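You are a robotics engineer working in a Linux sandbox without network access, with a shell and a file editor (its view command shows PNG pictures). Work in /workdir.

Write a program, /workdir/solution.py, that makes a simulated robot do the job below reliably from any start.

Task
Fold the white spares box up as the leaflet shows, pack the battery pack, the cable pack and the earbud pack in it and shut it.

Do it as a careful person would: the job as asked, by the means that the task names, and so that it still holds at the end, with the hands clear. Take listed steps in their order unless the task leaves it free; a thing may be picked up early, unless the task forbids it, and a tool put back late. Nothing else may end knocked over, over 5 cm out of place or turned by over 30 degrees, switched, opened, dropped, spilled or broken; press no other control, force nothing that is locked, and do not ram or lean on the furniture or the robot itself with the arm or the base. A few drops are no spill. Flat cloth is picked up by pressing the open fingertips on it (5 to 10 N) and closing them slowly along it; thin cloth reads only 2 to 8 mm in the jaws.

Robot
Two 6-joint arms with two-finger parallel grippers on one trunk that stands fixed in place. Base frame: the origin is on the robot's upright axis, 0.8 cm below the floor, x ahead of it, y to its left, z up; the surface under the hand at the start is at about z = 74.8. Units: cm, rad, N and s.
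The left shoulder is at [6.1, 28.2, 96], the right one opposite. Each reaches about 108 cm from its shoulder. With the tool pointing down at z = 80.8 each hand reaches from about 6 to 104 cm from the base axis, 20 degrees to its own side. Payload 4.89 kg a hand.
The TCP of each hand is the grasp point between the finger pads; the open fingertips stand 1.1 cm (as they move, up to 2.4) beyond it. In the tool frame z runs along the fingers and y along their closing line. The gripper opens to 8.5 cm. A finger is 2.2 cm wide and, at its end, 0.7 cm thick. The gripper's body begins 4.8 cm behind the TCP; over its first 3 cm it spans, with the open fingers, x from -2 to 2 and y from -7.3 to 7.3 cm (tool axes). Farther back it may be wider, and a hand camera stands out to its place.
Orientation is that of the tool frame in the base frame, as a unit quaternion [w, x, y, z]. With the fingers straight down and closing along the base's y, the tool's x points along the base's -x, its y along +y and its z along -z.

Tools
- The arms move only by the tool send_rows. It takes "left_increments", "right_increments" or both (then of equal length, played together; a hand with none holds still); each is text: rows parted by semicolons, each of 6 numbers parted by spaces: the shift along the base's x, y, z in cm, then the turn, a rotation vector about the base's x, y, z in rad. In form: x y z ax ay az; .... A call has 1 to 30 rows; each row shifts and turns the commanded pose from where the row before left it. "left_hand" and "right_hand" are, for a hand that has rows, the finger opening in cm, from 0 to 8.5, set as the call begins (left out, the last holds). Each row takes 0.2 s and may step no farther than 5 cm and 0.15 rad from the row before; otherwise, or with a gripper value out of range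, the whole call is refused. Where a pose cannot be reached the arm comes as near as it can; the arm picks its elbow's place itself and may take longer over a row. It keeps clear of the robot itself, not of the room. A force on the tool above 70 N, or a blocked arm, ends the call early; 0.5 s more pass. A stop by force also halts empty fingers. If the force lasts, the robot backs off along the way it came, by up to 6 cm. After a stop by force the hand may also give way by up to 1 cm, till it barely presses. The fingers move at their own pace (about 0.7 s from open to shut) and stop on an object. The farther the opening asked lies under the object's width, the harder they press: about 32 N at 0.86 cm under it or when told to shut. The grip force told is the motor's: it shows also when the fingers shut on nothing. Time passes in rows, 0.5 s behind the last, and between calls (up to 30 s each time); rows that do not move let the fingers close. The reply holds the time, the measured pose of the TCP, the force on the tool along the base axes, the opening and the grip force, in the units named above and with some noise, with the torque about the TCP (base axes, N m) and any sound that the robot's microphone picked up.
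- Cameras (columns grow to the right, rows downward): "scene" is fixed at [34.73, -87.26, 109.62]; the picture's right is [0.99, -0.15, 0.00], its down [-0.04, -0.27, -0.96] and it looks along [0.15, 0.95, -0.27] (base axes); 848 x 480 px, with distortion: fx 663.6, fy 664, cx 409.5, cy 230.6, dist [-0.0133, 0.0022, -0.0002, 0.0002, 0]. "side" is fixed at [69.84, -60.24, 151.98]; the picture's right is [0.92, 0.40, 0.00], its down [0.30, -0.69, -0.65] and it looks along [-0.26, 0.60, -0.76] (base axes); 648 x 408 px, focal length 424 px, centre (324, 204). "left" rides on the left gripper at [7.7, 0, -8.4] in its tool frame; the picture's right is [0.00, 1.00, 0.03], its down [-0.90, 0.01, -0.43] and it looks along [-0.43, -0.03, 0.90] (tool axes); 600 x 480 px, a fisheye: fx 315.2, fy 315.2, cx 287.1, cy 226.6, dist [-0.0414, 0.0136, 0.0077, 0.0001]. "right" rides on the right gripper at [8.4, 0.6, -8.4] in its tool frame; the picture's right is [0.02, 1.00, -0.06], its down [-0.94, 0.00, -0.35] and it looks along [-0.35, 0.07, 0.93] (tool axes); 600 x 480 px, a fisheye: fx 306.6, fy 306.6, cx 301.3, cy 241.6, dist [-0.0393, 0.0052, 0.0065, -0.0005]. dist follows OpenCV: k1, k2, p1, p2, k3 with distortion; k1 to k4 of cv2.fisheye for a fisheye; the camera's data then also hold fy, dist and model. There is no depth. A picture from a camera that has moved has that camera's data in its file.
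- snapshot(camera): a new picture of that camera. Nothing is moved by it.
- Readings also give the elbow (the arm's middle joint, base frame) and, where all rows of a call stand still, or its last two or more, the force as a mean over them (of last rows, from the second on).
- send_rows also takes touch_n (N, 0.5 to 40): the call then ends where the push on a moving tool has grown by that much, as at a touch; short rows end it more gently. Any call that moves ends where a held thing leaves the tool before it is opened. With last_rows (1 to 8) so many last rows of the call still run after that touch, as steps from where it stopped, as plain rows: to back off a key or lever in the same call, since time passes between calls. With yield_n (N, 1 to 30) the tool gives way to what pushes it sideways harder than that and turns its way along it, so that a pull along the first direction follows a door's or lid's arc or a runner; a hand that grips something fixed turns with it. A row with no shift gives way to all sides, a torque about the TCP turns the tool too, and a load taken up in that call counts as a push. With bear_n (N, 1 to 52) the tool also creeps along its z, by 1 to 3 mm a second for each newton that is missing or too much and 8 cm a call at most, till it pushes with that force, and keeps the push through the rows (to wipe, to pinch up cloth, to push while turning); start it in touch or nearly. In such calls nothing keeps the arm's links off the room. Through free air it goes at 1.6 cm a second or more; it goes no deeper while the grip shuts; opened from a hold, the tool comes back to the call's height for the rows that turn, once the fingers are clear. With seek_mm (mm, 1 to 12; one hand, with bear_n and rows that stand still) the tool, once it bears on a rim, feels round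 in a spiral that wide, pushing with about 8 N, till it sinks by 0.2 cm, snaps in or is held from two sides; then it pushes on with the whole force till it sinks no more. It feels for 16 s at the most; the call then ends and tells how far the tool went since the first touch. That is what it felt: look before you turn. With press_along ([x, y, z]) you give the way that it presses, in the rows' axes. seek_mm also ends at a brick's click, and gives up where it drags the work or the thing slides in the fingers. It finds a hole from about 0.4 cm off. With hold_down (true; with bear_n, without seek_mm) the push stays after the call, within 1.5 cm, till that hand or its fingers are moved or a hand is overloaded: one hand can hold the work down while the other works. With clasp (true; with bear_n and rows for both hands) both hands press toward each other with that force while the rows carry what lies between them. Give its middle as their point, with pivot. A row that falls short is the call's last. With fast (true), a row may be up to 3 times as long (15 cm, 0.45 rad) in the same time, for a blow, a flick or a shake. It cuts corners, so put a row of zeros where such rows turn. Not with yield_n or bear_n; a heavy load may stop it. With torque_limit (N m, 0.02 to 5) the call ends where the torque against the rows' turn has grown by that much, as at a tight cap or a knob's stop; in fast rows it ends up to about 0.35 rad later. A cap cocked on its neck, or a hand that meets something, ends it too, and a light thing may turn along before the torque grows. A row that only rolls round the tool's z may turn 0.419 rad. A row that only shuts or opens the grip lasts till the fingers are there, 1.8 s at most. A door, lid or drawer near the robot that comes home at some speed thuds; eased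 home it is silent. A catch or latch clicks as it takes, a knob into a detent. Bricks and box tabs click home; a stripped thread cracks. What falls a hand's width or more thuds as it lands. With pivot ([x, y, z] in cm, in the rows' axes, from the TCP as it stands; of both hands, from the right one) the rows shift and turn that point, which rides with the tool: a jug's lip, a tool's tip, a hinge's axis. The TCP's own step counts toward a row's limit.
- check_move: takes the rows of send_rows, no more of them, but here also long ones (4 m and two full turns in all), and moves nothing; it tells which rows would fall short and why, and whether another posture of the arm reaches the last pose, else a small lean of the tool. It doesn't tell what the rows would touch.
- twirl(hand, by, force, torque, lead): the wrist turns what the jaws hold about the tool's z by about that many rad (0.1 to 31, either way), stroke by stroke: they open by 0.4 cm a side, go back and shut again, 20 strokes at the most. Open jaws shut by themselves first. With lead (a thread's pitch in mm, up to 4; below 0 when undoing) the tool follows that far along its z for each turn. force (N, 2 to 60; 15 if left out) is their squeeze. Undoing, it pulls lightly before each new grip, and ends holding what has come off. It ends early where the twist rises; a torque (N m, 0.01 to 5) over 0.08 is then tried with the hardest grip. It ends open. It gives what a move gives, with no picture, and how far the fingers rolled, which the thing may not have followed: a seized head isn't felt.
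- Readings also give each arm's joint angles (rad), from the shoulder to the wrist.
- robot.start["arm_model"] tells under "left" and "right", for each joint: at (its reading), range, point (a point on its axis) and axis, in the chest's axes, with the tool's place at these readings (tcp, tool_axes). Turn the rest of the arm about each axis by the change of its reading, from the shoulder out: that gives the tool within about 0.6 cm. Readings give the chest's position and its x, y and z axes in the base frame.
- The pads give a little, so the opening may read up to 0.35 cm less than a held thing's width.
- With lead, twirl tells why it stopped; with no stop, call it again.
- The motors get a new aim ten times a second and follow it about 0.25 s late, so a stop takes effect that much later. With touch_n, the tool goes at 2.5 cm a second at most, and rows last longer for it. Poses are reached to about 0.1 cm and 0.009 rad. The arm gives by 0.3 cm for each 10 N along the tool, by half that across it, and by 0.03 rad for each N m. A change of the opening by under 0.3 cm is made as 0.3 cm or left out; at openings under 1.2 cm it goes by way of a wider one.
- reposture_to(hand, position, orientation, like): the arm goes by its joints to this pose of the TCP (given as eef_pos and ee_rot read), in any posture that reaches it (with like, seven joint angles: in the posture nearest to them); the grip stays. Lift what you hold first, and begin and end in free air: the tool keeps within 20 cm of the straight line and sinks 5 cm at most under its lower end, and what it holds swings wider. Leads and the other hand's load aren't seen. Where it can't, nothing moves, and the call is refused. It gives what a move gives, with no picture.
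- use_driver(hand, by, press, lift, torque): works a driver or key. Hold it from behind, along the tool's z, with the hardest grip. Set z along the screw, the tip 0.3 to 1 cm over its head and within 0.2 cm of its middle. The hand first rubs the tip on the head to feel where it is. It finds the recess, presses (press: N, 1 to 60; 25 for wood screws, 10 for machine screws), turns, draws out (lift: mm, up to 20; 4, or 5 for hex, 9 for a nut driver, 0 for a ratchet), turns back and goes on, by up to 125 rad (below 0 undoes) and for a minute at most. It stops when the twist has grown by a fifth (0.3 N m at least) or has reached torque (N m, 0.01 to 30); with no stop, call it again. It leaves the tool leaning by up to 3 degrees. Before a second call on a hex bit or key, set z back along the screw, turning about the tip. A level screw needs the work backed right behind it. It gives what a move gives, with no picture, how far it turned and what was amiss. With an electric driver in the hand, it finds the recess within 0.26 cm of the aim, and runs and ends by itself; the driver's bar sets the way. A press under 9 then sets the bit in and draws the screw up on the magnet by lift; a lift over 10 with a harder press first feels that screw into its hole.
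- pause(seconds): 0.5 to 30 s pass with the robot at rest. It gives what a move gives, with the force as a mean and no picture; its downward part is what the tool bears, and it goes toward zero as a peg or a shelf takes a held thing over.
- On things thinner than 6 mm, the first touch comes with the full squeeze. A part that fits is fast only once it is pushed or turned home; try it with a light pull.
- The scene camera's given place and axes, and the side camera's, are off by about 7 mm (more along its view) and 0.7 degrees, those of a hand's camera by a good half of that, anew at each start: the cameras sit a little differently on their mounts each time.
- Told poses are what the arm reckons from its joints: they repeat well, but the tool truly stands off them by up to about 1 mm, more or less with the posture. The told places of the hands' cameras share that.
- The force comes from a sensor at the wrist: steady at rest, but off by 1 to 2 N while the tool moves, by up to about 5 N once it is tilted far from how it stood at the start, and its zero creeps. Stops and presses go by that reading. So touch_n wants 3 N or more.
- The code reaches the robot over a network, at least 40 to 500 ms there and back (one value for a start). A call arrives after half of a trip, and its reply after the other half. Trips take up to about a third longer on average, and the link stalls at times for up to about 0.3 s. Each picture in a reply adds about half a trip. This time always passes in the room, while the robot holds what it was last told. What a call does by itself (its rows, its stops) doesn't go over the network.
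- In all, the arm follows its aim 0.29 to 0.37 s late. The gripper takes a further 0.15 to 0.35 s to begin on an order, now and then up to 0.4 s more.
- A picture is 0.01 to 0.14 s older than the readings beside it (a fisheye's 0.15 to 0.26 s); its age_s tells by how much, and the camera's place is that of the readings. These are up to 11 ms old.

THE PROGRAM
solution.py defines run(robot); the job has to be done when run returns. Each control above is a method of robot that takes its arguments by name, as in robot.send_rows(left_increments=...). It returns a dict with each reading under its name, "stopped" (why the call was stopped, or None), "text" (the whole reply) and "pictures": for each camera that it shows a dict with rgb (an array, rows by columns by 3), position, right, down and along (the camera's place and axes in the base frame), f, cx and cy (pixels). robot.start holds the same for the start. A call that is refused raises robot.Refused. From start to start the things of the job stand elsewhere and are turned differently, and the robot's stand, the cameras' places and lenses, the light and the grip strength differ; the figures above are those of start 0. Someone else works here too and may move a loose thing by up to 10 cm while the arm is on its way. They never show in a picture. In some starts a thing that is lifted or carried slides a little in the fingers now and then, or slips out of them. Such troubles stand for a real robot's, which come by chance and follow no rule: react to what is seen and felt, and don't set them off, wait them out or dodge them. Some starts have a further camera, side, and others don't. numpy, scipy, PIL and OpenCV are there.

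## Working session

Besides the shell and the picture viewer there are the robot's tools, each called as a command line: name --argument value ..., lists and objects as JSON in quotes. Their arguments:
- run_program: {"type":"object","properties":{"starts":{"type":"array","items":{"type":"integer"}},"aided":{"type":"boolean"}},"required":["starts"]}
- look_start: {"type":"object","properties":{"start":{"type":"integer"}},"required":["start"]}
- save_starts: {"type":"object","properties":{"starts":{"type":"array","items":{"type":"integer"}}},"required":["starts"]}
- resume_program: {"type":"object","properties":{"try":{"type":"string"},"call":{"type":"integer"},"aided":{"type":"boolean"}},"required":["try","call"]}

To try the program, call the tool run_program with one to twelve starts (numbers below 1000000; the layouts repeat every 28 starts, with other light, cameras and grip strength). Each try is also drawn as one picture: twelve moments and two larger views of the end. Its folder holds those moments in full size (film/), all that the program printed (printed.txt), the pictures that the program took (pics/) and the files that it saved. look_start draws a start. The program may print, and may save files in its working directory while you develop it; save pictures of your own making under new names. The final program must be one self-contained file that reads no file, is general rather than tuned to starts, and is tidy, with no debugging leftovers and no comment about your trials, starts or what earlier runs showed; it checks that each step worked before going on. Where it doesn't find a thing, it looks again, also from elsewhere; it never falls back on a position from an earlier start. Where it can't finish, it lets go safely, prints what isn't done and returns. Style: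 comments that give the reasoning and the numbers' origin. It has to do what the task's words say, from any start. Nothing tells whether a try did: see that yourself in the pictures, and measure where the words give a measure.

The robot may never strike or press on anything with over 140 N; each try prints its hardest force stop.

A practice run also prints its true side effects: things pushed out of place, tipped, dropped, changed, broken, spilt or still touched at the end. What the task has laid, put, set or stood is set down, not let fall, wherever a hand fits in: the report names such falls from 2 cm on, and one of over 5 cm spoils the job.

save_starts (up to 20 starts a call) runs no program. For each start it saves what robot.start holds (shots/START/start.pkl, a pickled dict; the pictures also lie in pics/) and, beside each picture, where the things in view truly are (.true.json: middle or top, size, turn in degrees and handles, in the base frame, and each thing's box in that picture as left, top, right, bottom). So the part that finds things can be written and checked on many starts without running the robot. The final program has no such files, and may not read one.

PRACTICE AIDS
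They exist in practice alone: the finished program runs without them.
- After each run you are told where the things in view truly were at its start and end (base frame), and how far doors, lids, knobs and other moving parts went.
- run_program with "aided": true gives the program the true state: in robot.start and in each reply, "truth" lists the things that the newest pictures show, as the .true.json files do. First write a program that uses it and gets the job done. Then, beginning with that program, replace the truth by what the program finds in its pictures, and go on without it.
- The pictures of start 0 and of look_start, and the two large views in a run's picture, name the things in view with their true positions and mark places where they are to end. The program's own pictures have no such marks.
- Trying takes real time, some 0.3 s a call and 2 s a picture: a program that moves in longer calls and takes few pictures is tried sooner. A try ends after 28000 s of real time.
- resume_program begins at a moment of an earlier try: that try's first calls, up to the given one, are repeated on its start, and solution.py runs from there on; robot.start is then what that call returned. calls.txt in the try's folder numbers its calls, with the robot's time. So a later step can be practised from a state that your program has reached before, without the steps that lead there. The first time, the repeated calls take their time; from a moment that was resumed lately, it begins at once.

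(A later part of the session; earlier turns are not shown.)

View /workdir/v/a.png

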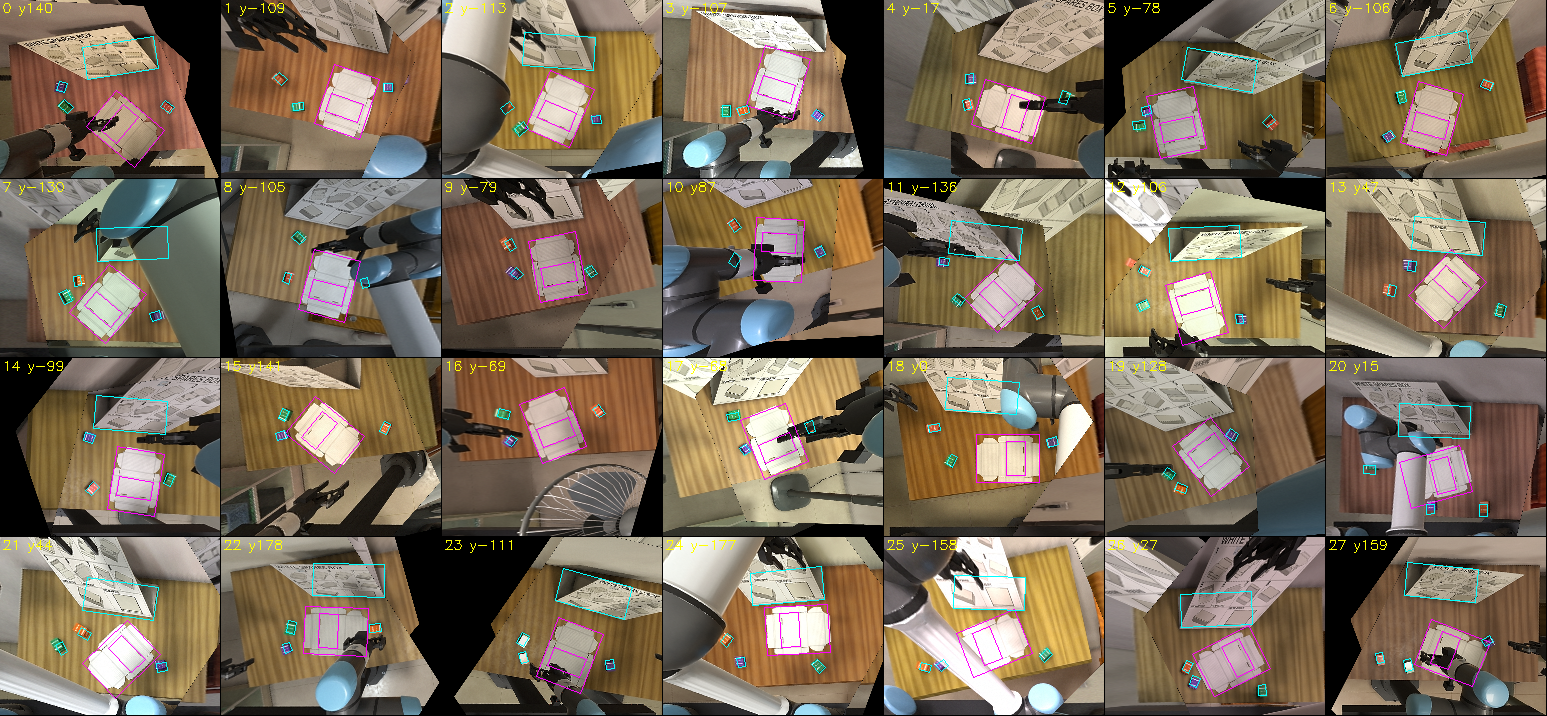

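```bash
cd /workdir && ls src runs && wc -l src/*.py
```

```text
runs:
003_start2
004_start8
005_start8
006_start8
007_start8
008_start11
009_start14
010_start14
011_start14
012_start3
013_start3
014_start3
015_start3
016_start3
017_start3
018_start3
019_start3
020_start3
021_start3
022_start3
023_start3
024_start3
025_start3
026_start3
027_start3

src:
aid.py
cam.py
e1.py
e2.py
e3.py
e4.py
e5.py
fold.py
job0.py
lib0.py
local.py
main.py
motion.py
ov.py
show.py
sim.py
x0.py
x1.py
x2.py
x2_proven_lid.py
   35 src/aid.py
   24 src/cam.py
   24 src/e1.py
   27 src/e2.py
   41 src/e3.py
   72 src/e4.py
   20 src/e5.py
  164 src/fold.py
   59 src/job0.py
   68 src/lib0.py
   16 src/local.py
   35 src/main.py
  153 src/motion.py
   27 src/ov.py
   15 src/show.py
  227 src/sim.py
   24 src/x0.py
   24 src/x1.py
   51 src/x2.py
   51 src/x2_proven_lid.py
 1157 total
```

```bash
cd /workdir && cat src/motion.py
```

```text
import re

import cv2
import numpy as np
from scipy.optimize import least_squares
from scipy.spatial.transform import Rotation

X, Y, Z = np.eye(3)
HANDS = ("left", "right")
# The box is worked on with its front toward the robot, so each hand has its own side of it.
SIGN = {"left": -1, "right": 1}
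OTHER = {"left": "right", "right": "left"}


class Failed(Exception):
    """A step did not work and there is no safe way to go on with it."""


# ---------------------------------------------------------------- geometry

def vec(*parts):
    return np.array(parts, float)


def unit(v):
    return np.asarray(v, float) / np.linalg.norm(v)


def turn(axis, degrees):
    return Rotation.from_rotvec(unit(axis) * np.radians(degrees)).as_matrix()


def swing(start, toward, degrees):
    """The unit vector `start`, swung toward the perpendicular one `toward`."""
    return start * np.cos(np.radians(degrees)) + toward * np.sin(np.radians(degrees))


def tool_axes(along, camera_side):
    """Tool orientation with the fingers pointing `along` and the camera on that side."""
    z = unit(along)
    x = unit(camera_side - z * (camera_side @ z))
    return np.column_stack([x, np.cross(z, x), z])


def tip_length(opening):
    """How far the fingertips stand beyond the TCP: they ride on links 5.7 cm long."""
    return np.sqrt(5.715 ** 2 - (opening / 2 - 0.49) ** 2) - 3.304


TIP = vec(0, 0, tip_length(0))      # middle of the shut fingertips, in the tool frame
NAIL = TIP - 1.1 * X                # their edge on the side away from the camera


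# ---------------------------------------------------------------- the arms

class Arms:
    """Keeps the commanded poses and turns lists of poses into rows."""

    MAX_TURN = 0.14                 # rad a row, just under the limit
    GIVE = 0.03                     # cm that the arm yields for each newton

    def __init__(self, robot):
        self.robot = robot
        self.reply = robot.start
        self.aim = {h: self.pose(h) for h in HANDS}
        self.heard = ""
        self.bearing = set()

    def pose(self, hand):
        rotation = Rotation.from_quat(np.roll(self.reply[hand + "_ee_rot"], -1))
        return np.array(self.reply[hand + "_eef_pos"], float), rotation.as_matrix()

    def force(self, hand):
        return np.array(self.reply[hand + "_ft_force"], float)

    def opening(self, hand):
        return self.reply[hand + "_opening"]

    def between(self, start, goals, step):
        """Poses of all hands from `start` to `goals`, in rows of at most `step` cm."""
        spans = {h: (p - start[h][0], Rotation.from_matrix(R @ start[h][1].T).as_rotvec())
                 for h, (p, R) in goals.items()}
        count = max(max(np.linalg.norm(d) / step, np.linalg.norm(a) / self.MAX_TURN)
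                    for d, a in spans.values())
        count = max(1, int(np.ceil(count - 1e-6)))
        return [{h: (start[h][0] + d * k, Rotation.from_rotvec(a * k).as_matrix() @ start[h][1])
                 for h, (d, a) in spans.items()} for k in np.arange(1, count + 1) / count]

    def follow(self, waypoints, step=4.0, grip=None, **options):
        """Go through waypoints ({hand: pose}). Tells whether an asked-for touch ended it."""
        rows, here = [], self.aim
        for goals in waypoints:
            rows += self.between(here, goals, step)
            here = goals
        for first in range(0, len(rows), 30):
            call = dict(options)
            chunk = rows[first:first + 30]
            before = dict(self.aim)
            for hand in chunk[0]:
                lines = []
                for row in chunk:
                    (p0, R0), (p, R) = self.aim[hand], row[hand]
                    numbers = np.r_[p - p0, Rotation.from_matrix(R @ R0.T).as_rotvec()]
                    lines.append(" ".join("%.5f" % n for n in numbers))
                    self.aim[hand] = row[hand]
                call[hand + "_increments"] = "; ".join(lines)
                if grip is not None:
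                    call[hand + "_hand"] = float(grip)
            self.reply = self.robot.send_rows(**call)
            self.heard += " ".join(line for line in self.reply["text"].split("\n")
                                   if "sound" in line or "heard" in line)
            why = self.reply["stopped"]
            if why and "as was asked" in why:
                # The command now lies on the line of travel, as far along as the tool got.
                for hand in chunk[0]:
                    (p0, R0), way = before[hand], self.aim[hand][0] - before[hand][0]
                    way = way / max(np.linalg.norm(way), 1e-9)
                    self.aim[hand] = (p0 + way * ((self.pose(hand)[0] - p0) @ way), R0)
                return True
            if why:
                self.aim.update({hand: self.pose(hand) for hand in chunk[0]})
                if "left the tool" not in why:
                    raise Failed(why)
                # Card that gives way between the jaws reads like that too, so go on.
                row = first + int(re.search(r"row (\d+)", why).group(1)) - 1
                return self.follow(rows[row:], step * 1.01, grip, **options)
        return False

    def move(self, hand, *poses, **options):
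        return self.follow([{hand: pose} for pose in poses], **options)

    def shift(self, hand, by, **options):
        p, R = self.aim[hand]
        return self.move(hand, (p + by, R), **options)

    def set_grip(self, hand, opening):
        self.shift(hand, 0 * Z, grip=opening)

    def touch(self, hand, by, newton=4, step=0.2):
        """Go by at most `by`, slowly, till something is felt."""
        return self.shift(hand, by, step=step, touch_n=newton)

    def bear(self, hand, newton):
        """Press straight down, and keep that up while the other hand works."""
        self.move(hand, *[self.aim[hand]] * 5, bear_n=newton, hold_down=True, press_along=[0, 0, -1])
        self.bearing.add(hand)

    def ease(self, hand, by=2.2 * Z):
        """End that press. It crept by an untold way, so the aim is taken anew in free air."""
        if hand in self.bearing:
            self.bearing.discard(hand)
            self.shift(hand, by, step=1.2)
            self.aim[hand] = self.pose(hand)
```

```bash
cd /workdir && cat src/fold.py
```

```text
# ---------------------------------------------------------------- folding
HALF = 0.14
SIDE_X, WALL_Y, WALL_H = 10.15, 5.65, 3.92
EAR_Y = 5.32
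LID_D, WING_X, WING_H, FLAP_H = 10.27, 9.7, 3.08, 3.0


def facing(out):
    return tool_axes(-Z, out), NAIL


def chain(fw,wt,iw,r=3.7):
    d=lambda a: swing(-Y,Z,a)
    return -Y*WALL_Y+WALL_H*d(fw)+.68*d(fw+wt)+r*d(fw+wt+iw)-HALF*swing(Z,Y,fw+wt+iw)


class Job:
    def __init__(self, robot):
        self.arms = Arms(robot)
        self.origin, self.axes = np.zeros(3), np.eye(3)

    def note(self, tag, hand=None):
        pass

    def at(self, point, axes, on_tool=TIP):
        """The pose that puts a point of the tool on a point of the box frame."""
        R = self.axes @ axes
        return self.origin + self.axes @ point - R @ on_tool, R

    def where(self, hand, on_tool=TIP):
        p, R = self.arms.aim[hand]
        return self.axes.T @ (p + R @ on_tool - self.origin)

    def felt(self, hand):
        return self.axes.T @ self.arms.force(hand)

    def leaning(self, hand, degrees=0):
        out = X * SIGN[hand]
        return tool_axes(-swing(Z, out, degrees), out)

    def clear(self, *hands, height=10):
        arms = self.arms
        for hand in hands:
            arms.ease(hand)
        up = {h: (arms.aim[h][0] + Z * max(0, height - self.where(h)[2]), arms.aim[h][1]) for h in hands}
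        out = {h: self.at(vec(17 * SIGN[h], self.where(h)[1], height), self.leaning(h)) for h in hands}
        arms.follow([up, out])

    def hold(self, hand, x, y, lean=28, newton=38, height=10):
        arms, R = self.arms, self.leaning(hand, lean)
        heel = TIP + 1.1 * X
        arms.move(hand, self.at(vec(x, y, height), R, heel), self.at(vec(x, y, 3), R, heel), self.at(vec(x, y, 0.9), R, heel), grip=0)
        if not arms.touch(hand, -1.5 * Z, step=0.3):
            raise Failed("the card is not under the holding hand")
        arms.bear(hand, newton)
        self.note('hold', hand)

    def peel(self, hand, hinge, out, length, degrees=30, bite=0.55):
        arms, (R, nail) = self.arms, facing(out)
        way = -np.sign(np.cross(Z, out) @ (X * SIGN[hand] - Y))
        cocked = lambda yaw, roll: turn(Z, way * yaw) @ turn(out, way * roll) @ R
        beside = hinge + out * (length + 0.7)
        arms.move(hand, self.at(beside + self.where(hand)[2] * Z, cocked(8, 0), nail), grip=0)
        for attempt in range(4):
            arms.move(hand, *[self.at(beside + z * Z, cocked(8, 0), nail) for z in (2.5, 0.5)])
            arms.touch(hand, -1.5 * Z, step=0.15)
            arms.shift(hand, 0.03 * Z)
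            arms.touch(hand, self.axes @ out * -2, step=0.1)
            edge = self.where(hand, nail) - 0.1 * out
            centre = edge - out * length
            self.note('edge', hand)
            walk = [self.at(edge - depth * out + z * Z, cocked(yaw, roll), nail) for yaw, roll, depth, z in
                    ((8, 0, 0.25, 0), (8, 0, 0.25, 0), (8, 0, 0.25, 0), (8, 5, 0.3, 0.08), (8, 10, 0.3, 0.17), (8, 15, 0.3, 0.25), (8, 15, 0.3, 0.25),
                     (3, 15, 0.35, 0.25), (-3, 15, 0.35, 0.25), (-8, 15, 0.3, 0.25), (-8, 8, 0.35, 0.2), (-8, 0, 0.4, 0.15))]
            arms.move(hand, *walk, step=0.1)
            arms.move(hand, *[self.at(centre + length * swing(out, Z, a) - bite * out, R, nail) for a in np.linspace(12 / length, degrees, 7)], step=0.2)
            self.note('peeled', hand)
            if self.felt(hand) @ out > 2.5:
                return centre + HALF * Z
            arms.move(hand, self.at(beside + (length * .5 + 1) * Z, R, nail))
        raise Failed("a panel would not lift")

    def against(self, hinge, out, length, degrees, low=0.9):
        """Upright shut fingers on the outer face of a panel that stands at that angle."""
        up = swing(out, Z, degrees)
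        spot = hinge + length * up - HALF * swing(Z, -out, degrees) - low * (Z if degrees < 90 else up)
        return self.at(spot, *facing(out))

    def fold_side(self, hand):
        out = X * SIGN[hand]
        self.hold(OTHER[hand], -2 * SIGN[hand], 0)
        hinge = self.peel(hand, out * SIDE_X, out, WALL_H)
        self.arms.move(hand, *[self.against(hinge - 0.2 * out, out, WALL_H, a) for a in range(48, 179, 10)], step=0.4)
        self.note('over', hand)
        self.arms.move(hand, *[self.against(hinge, out, WALL_H, a) for a in (140, 115, 90, 60)], step=1)
        self.note('side', hand)

    def fold_ears(self, hand, side=86):
        out = X * SIGN[hand]
        up, inward = swing(out, Z, side), swing(Z, -out, side)
        R = tool_axes(-Z, out)
        for end in (-Y, Y):
            spot = lambda a, r=3.3, h=2.0: self.at(out * SIDE_X + end * EAR_Y + up * h + r * swing(end, inward, a), R)
            self.arms.move(hand, spot(-85, h=6), spot(-85))
            self.arms.move(hand, *[spot(a) for a in range(-60, 136, 15)], step=0.9)
            self.note('ear', hand)
            self.arms.move(hand, *[spot(a) for a in (110, 85, 60)], spot(55, h=6), step=1.5)
            self.note('rest', hand)

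    def walls(self):
        self.fold_side("right"); self.clear(*HANDS)
        self.fold_side("left"); self.fold_ears("left"); self.clear(*HANDS)
        self.hold("left", -2, 0); self.fold_ears("right"); self.clear(*HANDS)

    def hold2(j,hand,x,y,R,newton=38,z=0):
        arms=j.arms; low=TIP+vec(-1.1*np.sign(round(R[2,0],3)),-.7*np.sign(round(R[2,1],3)),0)
        arms.move(hand, j.at(vec(x,y,10),R,low), j.at(vec(x,y,z+3),R,low), j.at(vec(x,y,z+.9),R,low), grip=0)
        arms.touch(hand,-1.5*Z,step=.3); arms.bear(hand,newton); j.note('hold',hand)

    def nudge(j):
        P=lambda x,z:{h:j.at(vec(x*SIGN[h],0,z),j.leaning(h),NAIL) for h in HANDS}
        j.arms.follow([P(13,6),P(13,3)],grip=0); j.arms.follow([P(9.9,3)],step=.5); j.note('nudge','right')
        j.arms.follow([P(13,3)],step=1); j.note('rest'); j.clear(*HANDS)

    def front(j):
        arms=j.arms; hand='right'; x=2.5*X
        j.hold2('left',-5.5,2,tool_axes(-unit(Z+.36*Y-.25*X),-Y))
        R=tool_axes(-Z,-Y)
        j.peel(hand,x-Y*9.57,-Y,4.38,55)
        arms.move(hand,j.at(x+vec(0,-8.3,3.6),R,NAIL),step=.3); j.note('curl',hand); j.locate()
        R=tool_axes(-swing(Z,-Y,22),-Y)
        arms.move(hand,j.at(x+vec(0,-11.4,2.5),R,NAIL),j.at(x+vec(0,-11,.9),R,NAIL),step=.8)
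        arms.move(hand,*[j.at(x+chain(a,52,0,.4),R,NAIL) for a in (2,10,15,20,30,40,50,60,70,80,92)],step=.3); j.note('raise',hand)
        arms.move(hand,j.at(x+chain(65,52,0,.5),R,NAIL),j.at(x+vec(0,-11.5,4.5),R,NAIL),step=1); j.note('rest',hand); j.locate()
        w=5
        arms.move(hand,j.jaw(vec(0,-11.5,7),55,w),grip=w)
        for seg in (((45,45),(65,52),(80,57)),((90,60),)):
            arms.move(hand,*[j.jaw(chain(a,t,2,2.7),55,w) for a,t in seg],step=.6); j.note('up',hand)
        T=vec(0,-5.79,1.4)
        for wt,iw in ((75,5),(88,12),(90,25),(90,40),(90,55),(88,72)):
            L=chain(90,wt,iw,2.8); w=np.linalg.norm(L-T); lean=np.degrees(np.arctan2(*(L-T)[[2,1]]))
            arms.move(hand,j.jaw(L,max(lean,0),w),step=.2,grip=w-.2); j.note('pinch',hand)

    def jaw(j,p,lean,w):
        R=tool_axes(-swing(Z,-Y,lean),X)
        return j.at(2.5*X+p-swing(Y,Z,lean)*w/2,R,Z*tip_length(w))

    def latch(j):
        arms=j.arms; hand='right'
        for w,g in ((2.0,2.0),(1.4,1.2),(1.,0)):
            arms.move(hand,j.jaw(vec(0,-5.79+w,.55),0,w),step=.2,grip=g); j.note('latch',hand)
        print([l for l in arms.reply['text'].split('\n') if not l.startswith(('left','right','chest'))])
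        arms.set_grip(hand,6); j.note('open',hand); j.clear(*HANDS)

    def leaf(j,hand,hinge,out,length,degrees):
        hinge=j.peel(hand,hinge,out,length,52)
        for seg in (range(75,min(degrees,150)+1,10),range(155,degrees+1,10)):
            if seg: j.arms.move(hand,*[j.against(hinge-.15*out,out,length,a,.8) for a in seg],step=.4); j.note('over',hand)
        j.arms.move(hand,*[j.against(hinge,out,length,a,.8) for a in np.linspace(degrees-25,degrees/2-20,4)],step=1); j.note('rest',hand)

    def lid(j,bw,la,r,x=0):
        return x*X+Y*WALL_Y+WALL_H*swing(Y,Z,bw)+r*swing(Y,Z,bw+la)-HALF*swing(Z,-Y,bw+la)
```

```bash
cd /workdir && cat src/aid.py src/main.py src/x2_proven_lid.py mk lg crop
```

```text
# ---- development aids (not part of the final program)
import pickle
np.set_printoptions(precision=1, suppress=True, linewidth=160)
class Tap:
    def __init__(s, r): s.r=r; s.start=r.start; s.Refused=r.Refused; s.T={}; s.n=0; s.eat(r.start); s.sound=''
    def eat(s, rep):
        s.fresh=set()
        for t in rep.get('truth', []): k=t['name'].replace('white spares box ', ''); s.T[k]=t; s.fresh.add(k)
    def __getattr__(s, k):
        def f(**a):
            rep=getattr(s.r,k)(**a); s.n+=1; s.eat(rep)
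            s.sound+=' '.join(l for l in rep['text'].split('\n') if 'sound' in l or 'heard' in l or 'click' in l); return rep
        return f
class Dev(Job):
    def __init__(s, robot):
        s.tap=Tap(robot); super().__init__(s.tap); s.log=[]; s.seen={}; s.f=open('log.txt','w'); s.raw=robot
    def locate(s):
        b=s.tap.T['white spares box']; s.origin=np.array(b['centre'],float); s.axes=turn(Z,b['yaw'])
    def note(s, tag, hand=None):
        T=s.tap.T; now={''.join(w[0] for w in k.split()):round(v['now']) for k,v in T.items() if 'now' in v}
        if 'white spares box' in T: b=T['white spares box']; now['box']='%s/%.0f/%.0f'%(','.join('%.1f'%(a+0.) for a in np.round(s.axes.T@(b['centre']-s.origin),1)),b['yaw'],b['tilt'])
        ch=' '.join('%s=%s'%kv for kv in now.items() if s.seen.get(kv[0],0)!=kv[1]); s.seen=now
        line='%d %s '%(s.tap.n,tag)
        if hand:
            p,R=s.arms.pose(hand); w=s.arms.opening(hand); f=lambda v:','.join('%.1f'%a for a in v)
            line+='%s(%s) F(%s) '%(hand[0],f(s.axes.T@(p+R[:,2]*tip_length(w)-s.origin)),f(s.felt(hand)))+('w%.2f '%w if w>.05 else '')
            if np.linalg.norm(s.felt(OTHER[hand]))>3: line+='O(%s) '%','.join('%.0f'%a for a in s.felt(OTHER[hand]))
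        if type(s.raw).__name__=='Sim': ch+=s.raw.hard()
        s.f.write(line+ch+' '+s.tap.sound+'\n'); s.f.flush(); s.tap.sound=''
        s.log.append(('%d %s'%(s.tap.n,tag),{h:(*s.arms.pose(h),s.arms.opening(h)) for h in HANDS},dict(T))); pickle.dump(s.log,open('log.pkl','wb'))
        if type(s.raw).__name__=='Sim': s.raw.tag='%d %s'%(s.tap.n,tag)
    def save(s,n):
        if type(s.raw).__name__=='Sim': s.raw.save(n)
def leaves(j,flap=185):
    for h in HANDS:
        j.hold(OTHER[h],-2*SIGN[h],15.5); j.leaf(h,vec(WING_X*SIGN[h],15.6,0),X*SIGN[h],WING_H,185); j.clear(*HANDS); j.locate()
    j.hold2('left',-5.5,14,tool_axes(-unit(Z-.3*X),-Y)); j.leaf('right',vec(3,19.84,0),Y,3.0,flap); j.clear(*HANDS); j.locate()
def shut(j):
    a=j.arms; R,nail=facing(Y); h='right'
    j.hold2('left',-5.5,0,tool_axes(-unit(Z-.3*X-.2*Y),-Y))
    j.peel(h,vec(3,5.65,0),Y,14.33,20,.4)
    a.move(h,*[j.against(vec(3,5.65,0),Y,14.19,t,.5) for t in range(25,66,5)],step=.6); j.note('up',h)
    a.move(h,*[j.against(vec(3,5.65,0),Y,14.19,t,.5+(t-65)*.09) for t in range(70,96,5)],step=.6); j.note('up',h)
    a.move(h,*[j.against(vec(3,5.65,0),Y,14.19,t,3) for t in range(85,34,-10)],step=2); j.note('rest',h)
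    a.ease('left'); a.shift('left',6*Z); j.locate()
    j.hold2('left',-6,-5.3,tool_axes(-unit(Z-.5*X-.3*Y),-X),25,z=4)
    R=tool_axes(-swing(Z,X,15),X); low=TIP-.7*np.sign(R[1,1])*Y+1.1*X
    a.move(h,j.at(j.lid(35,0,10,3)+2*Y,R,low))
    a.move(h,*[j.at(j.lid(t,0,8.5,3)+.5*Y,R,low) for t in range(40,91,10)],step=1); j.note('up',h)
    for seg in ((10,20,30),(40,45)):
        a.move(h,*[j.at(j.lid(91,t,8.5-t*.02,3),R,low) for t in seg],step=.5); j.note('lid',h)
    a.ease('left'); a.shift('left',j.axes@vec(-10,-4,2)); j.note('free',h)
    for seg in ((55,),(65,),(72,),(80,),(88,),(92,)):
        a.move(h,*[j.at(j.lid(91,t,7.6,3),R,low) for t in seg],step=.4); j.note('lid',h)
    for k in range(3): a.shift(h,Z*(1+k)); j.note('off',h)
def run(robot):
    j=Dev(robot); T=j.tap.T
    if 'left_still pressing with' in robot.start: j.arms.bearing.add('left')
    j.locate(); now=lambda n:T.get(n,{'now':0})['now']
    try:
        if now('left side')<30: j.clear(*HANDS); j.walls(); j.locate(); j.nudge(); j.save('walls')
        if now('front wall')<30: j.locate(); j.front()
        if now('wall top')<85 or j.arms.bearing: j.latch(); j.save('front')
        j.tap.snapshot(camera='right'); j.locate(); j.note('front')
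        if now('front wall')<80: return
        if now('lid flap')<30: leaves(j); j.save('leaves')
        shut(j)
    except Failed as e: print(e)
def flap(j,deg=185):
    j.hold2('left',-1,11,tool_axes(-unit(Z-.7*Y-.2*X),-X)); j.leaf('right',vec(0,19.84,0),Y,3.0,deg); j.clear(*HANDS); j.locate()
RL=turn(X,-15)@turn(Y,20)@facing(Y)[0]
def behind(j,t,low):
    return j.at(j.lid(min(t,90),max(0,t-90),LID_D,3)-low*(Z if t<90 else swing(Y,Z,t)),RL,NAIL)
def rim(j): j.hold2('left',-5,-6.9,tool_axes(-unit(Z-.55*X-.22*Y),-Y),30,z=3.6)
def upright(j):
    a=j.arms; h='right'
    a.move(h,j.at(vec(3,21,17),RL,NAIL),j.at(vec(3,20.5,2),RL,NAIL),grip=0); a.move(h,*[behind(j,t,2.5-(t-20)/140) for t in range(20,91,5)],step=1); j.note('up',h)
def back(j):
    a=j.arms; h='right'; H=vec(0,5.65,0)
    P=lambda t,z=0:j.at(H+turn(X,t)@vec(WING_X,8.2+min(t,30)/150,1.1+z),turn(X,t-25)@tool_axes(-Z,-Y))
    a.move(h,P(0,9),P(0),grip=2.5); a.set_grip(h,0); j.note('grip',h)
    j.hold('left',-1,0.5,22)
    for seg in (range(5,31,5),range(35,61,5),range(50,24,-10)): a.move(h,*[P(t) for t in seg],step=1.3); j.note('back',h)
    a.set_grip(h,3); a.shift(h,6*Z); a.move(h,j.at(vec(17,12,16),j.leaning(h))); j.note('rest',h)
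    a.ease('left'); a.shift('left',7*Z); rim(j)
    upright(j); a.move(h,behind(j,100,2),behind(j,110,2),step=.5); j.note('up',h)
    a.move(h,*[behind(j,t,2) for t in range(95,30,-15)],step=2); j.note('rest',h)
    j.clear(*HANDS,height=17); j.locate()
def onflap(j,psi,f,s,back):
    return j.lid(90,90-psi,LID_D,3)+HALF*swing(Z,-Y,180-psi)+s*swing(Y,Z,180-psi+f)-HALF*swing(Z,-Y,180-psi+f)+back*Y
def shut(j):
    a=j.arms; h='right'; low=NAIL+.7*Y; heel=TIP+1.1*X+.7*Y
    rim(j); l='left'
    def V(A,lam,w): return j.at(A,turn(X,lam)@j.leaning(h),vec(0,-w/2,tip_length(w)))
    w=6
    a.move(h,V(vec(0,18.5,19),-15,w),V(j.lid(35,0,LID_D)-1.5*Z,-15,w),grip=w)
    a.move(h,*[V(j.lid(t,0,LID_D)-2*Z,-15,w) for t in range(40,91,5)],step=1); j.note('up',h)
    a.move(h,*[V(j.lid(91,t,8),-15-t/3,w) for t in (10,20,30,39)],step=.5); j.note('lid',h)
    def tuck(psi,f,b):
        A=j.lid(90,90-psi,7.9)+b*Y; B=onflap(j,psi,f,2,b)-3*X; w=np.linalg.norm(B-A); lam=np.degrees(np.arcsin((A-B)[2]/w))
        a.move(h,V(A,lam,w),step=.25,grip=w); j.note('tuck',h)
    tuck(51,54,0); tuck(50,68,0)
    a.ease(l); j.note('free',h); RA=tool_axes(-unit(Z-.6*X+.6*Y),-X); e=TIP-.7*Y*np.sign(RA[1,1])
    a.move(l,j.at(vec(-17,-6,8),j.leaning(l,28)),j.at(vec(-17,10,6),RA,e),j.at(vec(0,8.5,2.6),RA,e)); a.move(l,j.at(vec(0,5.75,2.6),RA,e),step=.5); j.note('anvil',h)
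    for t in ((43,70,0),(36,76,0),(28,90,.1),(20,103,.25),(13,99,.2)): tuck(*t)
    a.shift(h,j.axes@vec(0,-1,.3),step=.2); j.note('let',h); a.move(l,j.at(vec(0,9,3),RA,e),j.at(vec(-17,10,6),RA,e)); j.note('away',h)
    a.shift(h,4*Z,step=.5); j.note('free',h)
    a.move(h,j.at(vec(0,-2,9),j.leaning(h)),grip=0); j.note('wait',h)
    a.move(h,j.at(vec(0,-2,3.9),j.leaning(h)),step=.3); j.note('press',h)
    a.shift(h,3*Z,step=.5); j.note('off',h); j.clear(*HANDS,height=17); j.note('end'); j.tap.pause(seconds=20); j.tap.snapshot(camera='scene'); j.note('later')
def run(robot):
    j=Dev(robot); T=j.tap.T; a=j.arms
    j.locate(); now=lambda n:T.get(n,{'now':0})['now']
    if j.origin[0]>58:
        h='right'; P=lambda z:j.jaw(vec(-2.5,-5.3+2,z),0,4)
        a.move(h,P(10),P(1.5),grip=4); a.set_grip(h,0); a.shift(h,.1*Z); j.origin=vec(52,0,j.origin[2]); j.axes=turn(Z,-95); a.move(h,P(1.6),step=1); j.note('drag',h); a.set_grip(h,4); j.clear(*HANDS); j.locate()
    if now('lid flap')<30: flap(j,105); j.save('leaves')
    if now('back wall')<20: back(j); j.save('back')
    shut(j)
#!/bin/sh
cd /workdir; cat src/motion.py src/fold.py src/aid.py src/${1:-main}.py > solution.py
#!/bin/sh
d=$(ls -d runs/$1*); sed 's/O([^)]*) //' $d/log.txt | grep -v -E "${2:-hold|edge}"; tail -1 $d/calls.txt
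#!/usr/bin/env python3
"""crop x0 y0 x1 y1 scale cols files... -> v/a.png"""
import sys,cv2,numpy as np
x0,y0,x1,y1=map(int,sys.argv[1:5]); k=float(sys.argv[5]); c=int(sys.argv[6])
ims=[cv2.resize(cv2.imread(f)[y0:y1,x0:x1],None,fx=k,fy=k,interpolation=cv2.INTER_CUBIC if k>1 else cv2.INTER_AREA) for f in sys.argv[7:]]
for im,f in zip(ims,sys.argv[7:]): cv2.putText(im,f.split('/')[-1][:-4],(3,12),0,.4,(0,0,255),1)
c=min(c,len(ims)); ims+=[ims[0]*0]*(-len(ims)%c)
cv2.imwrite('/workdir/v/a.png',np.vstack([np.hstack(ims[i:i+c]) for i in range(0,len(ims),c)]))
```

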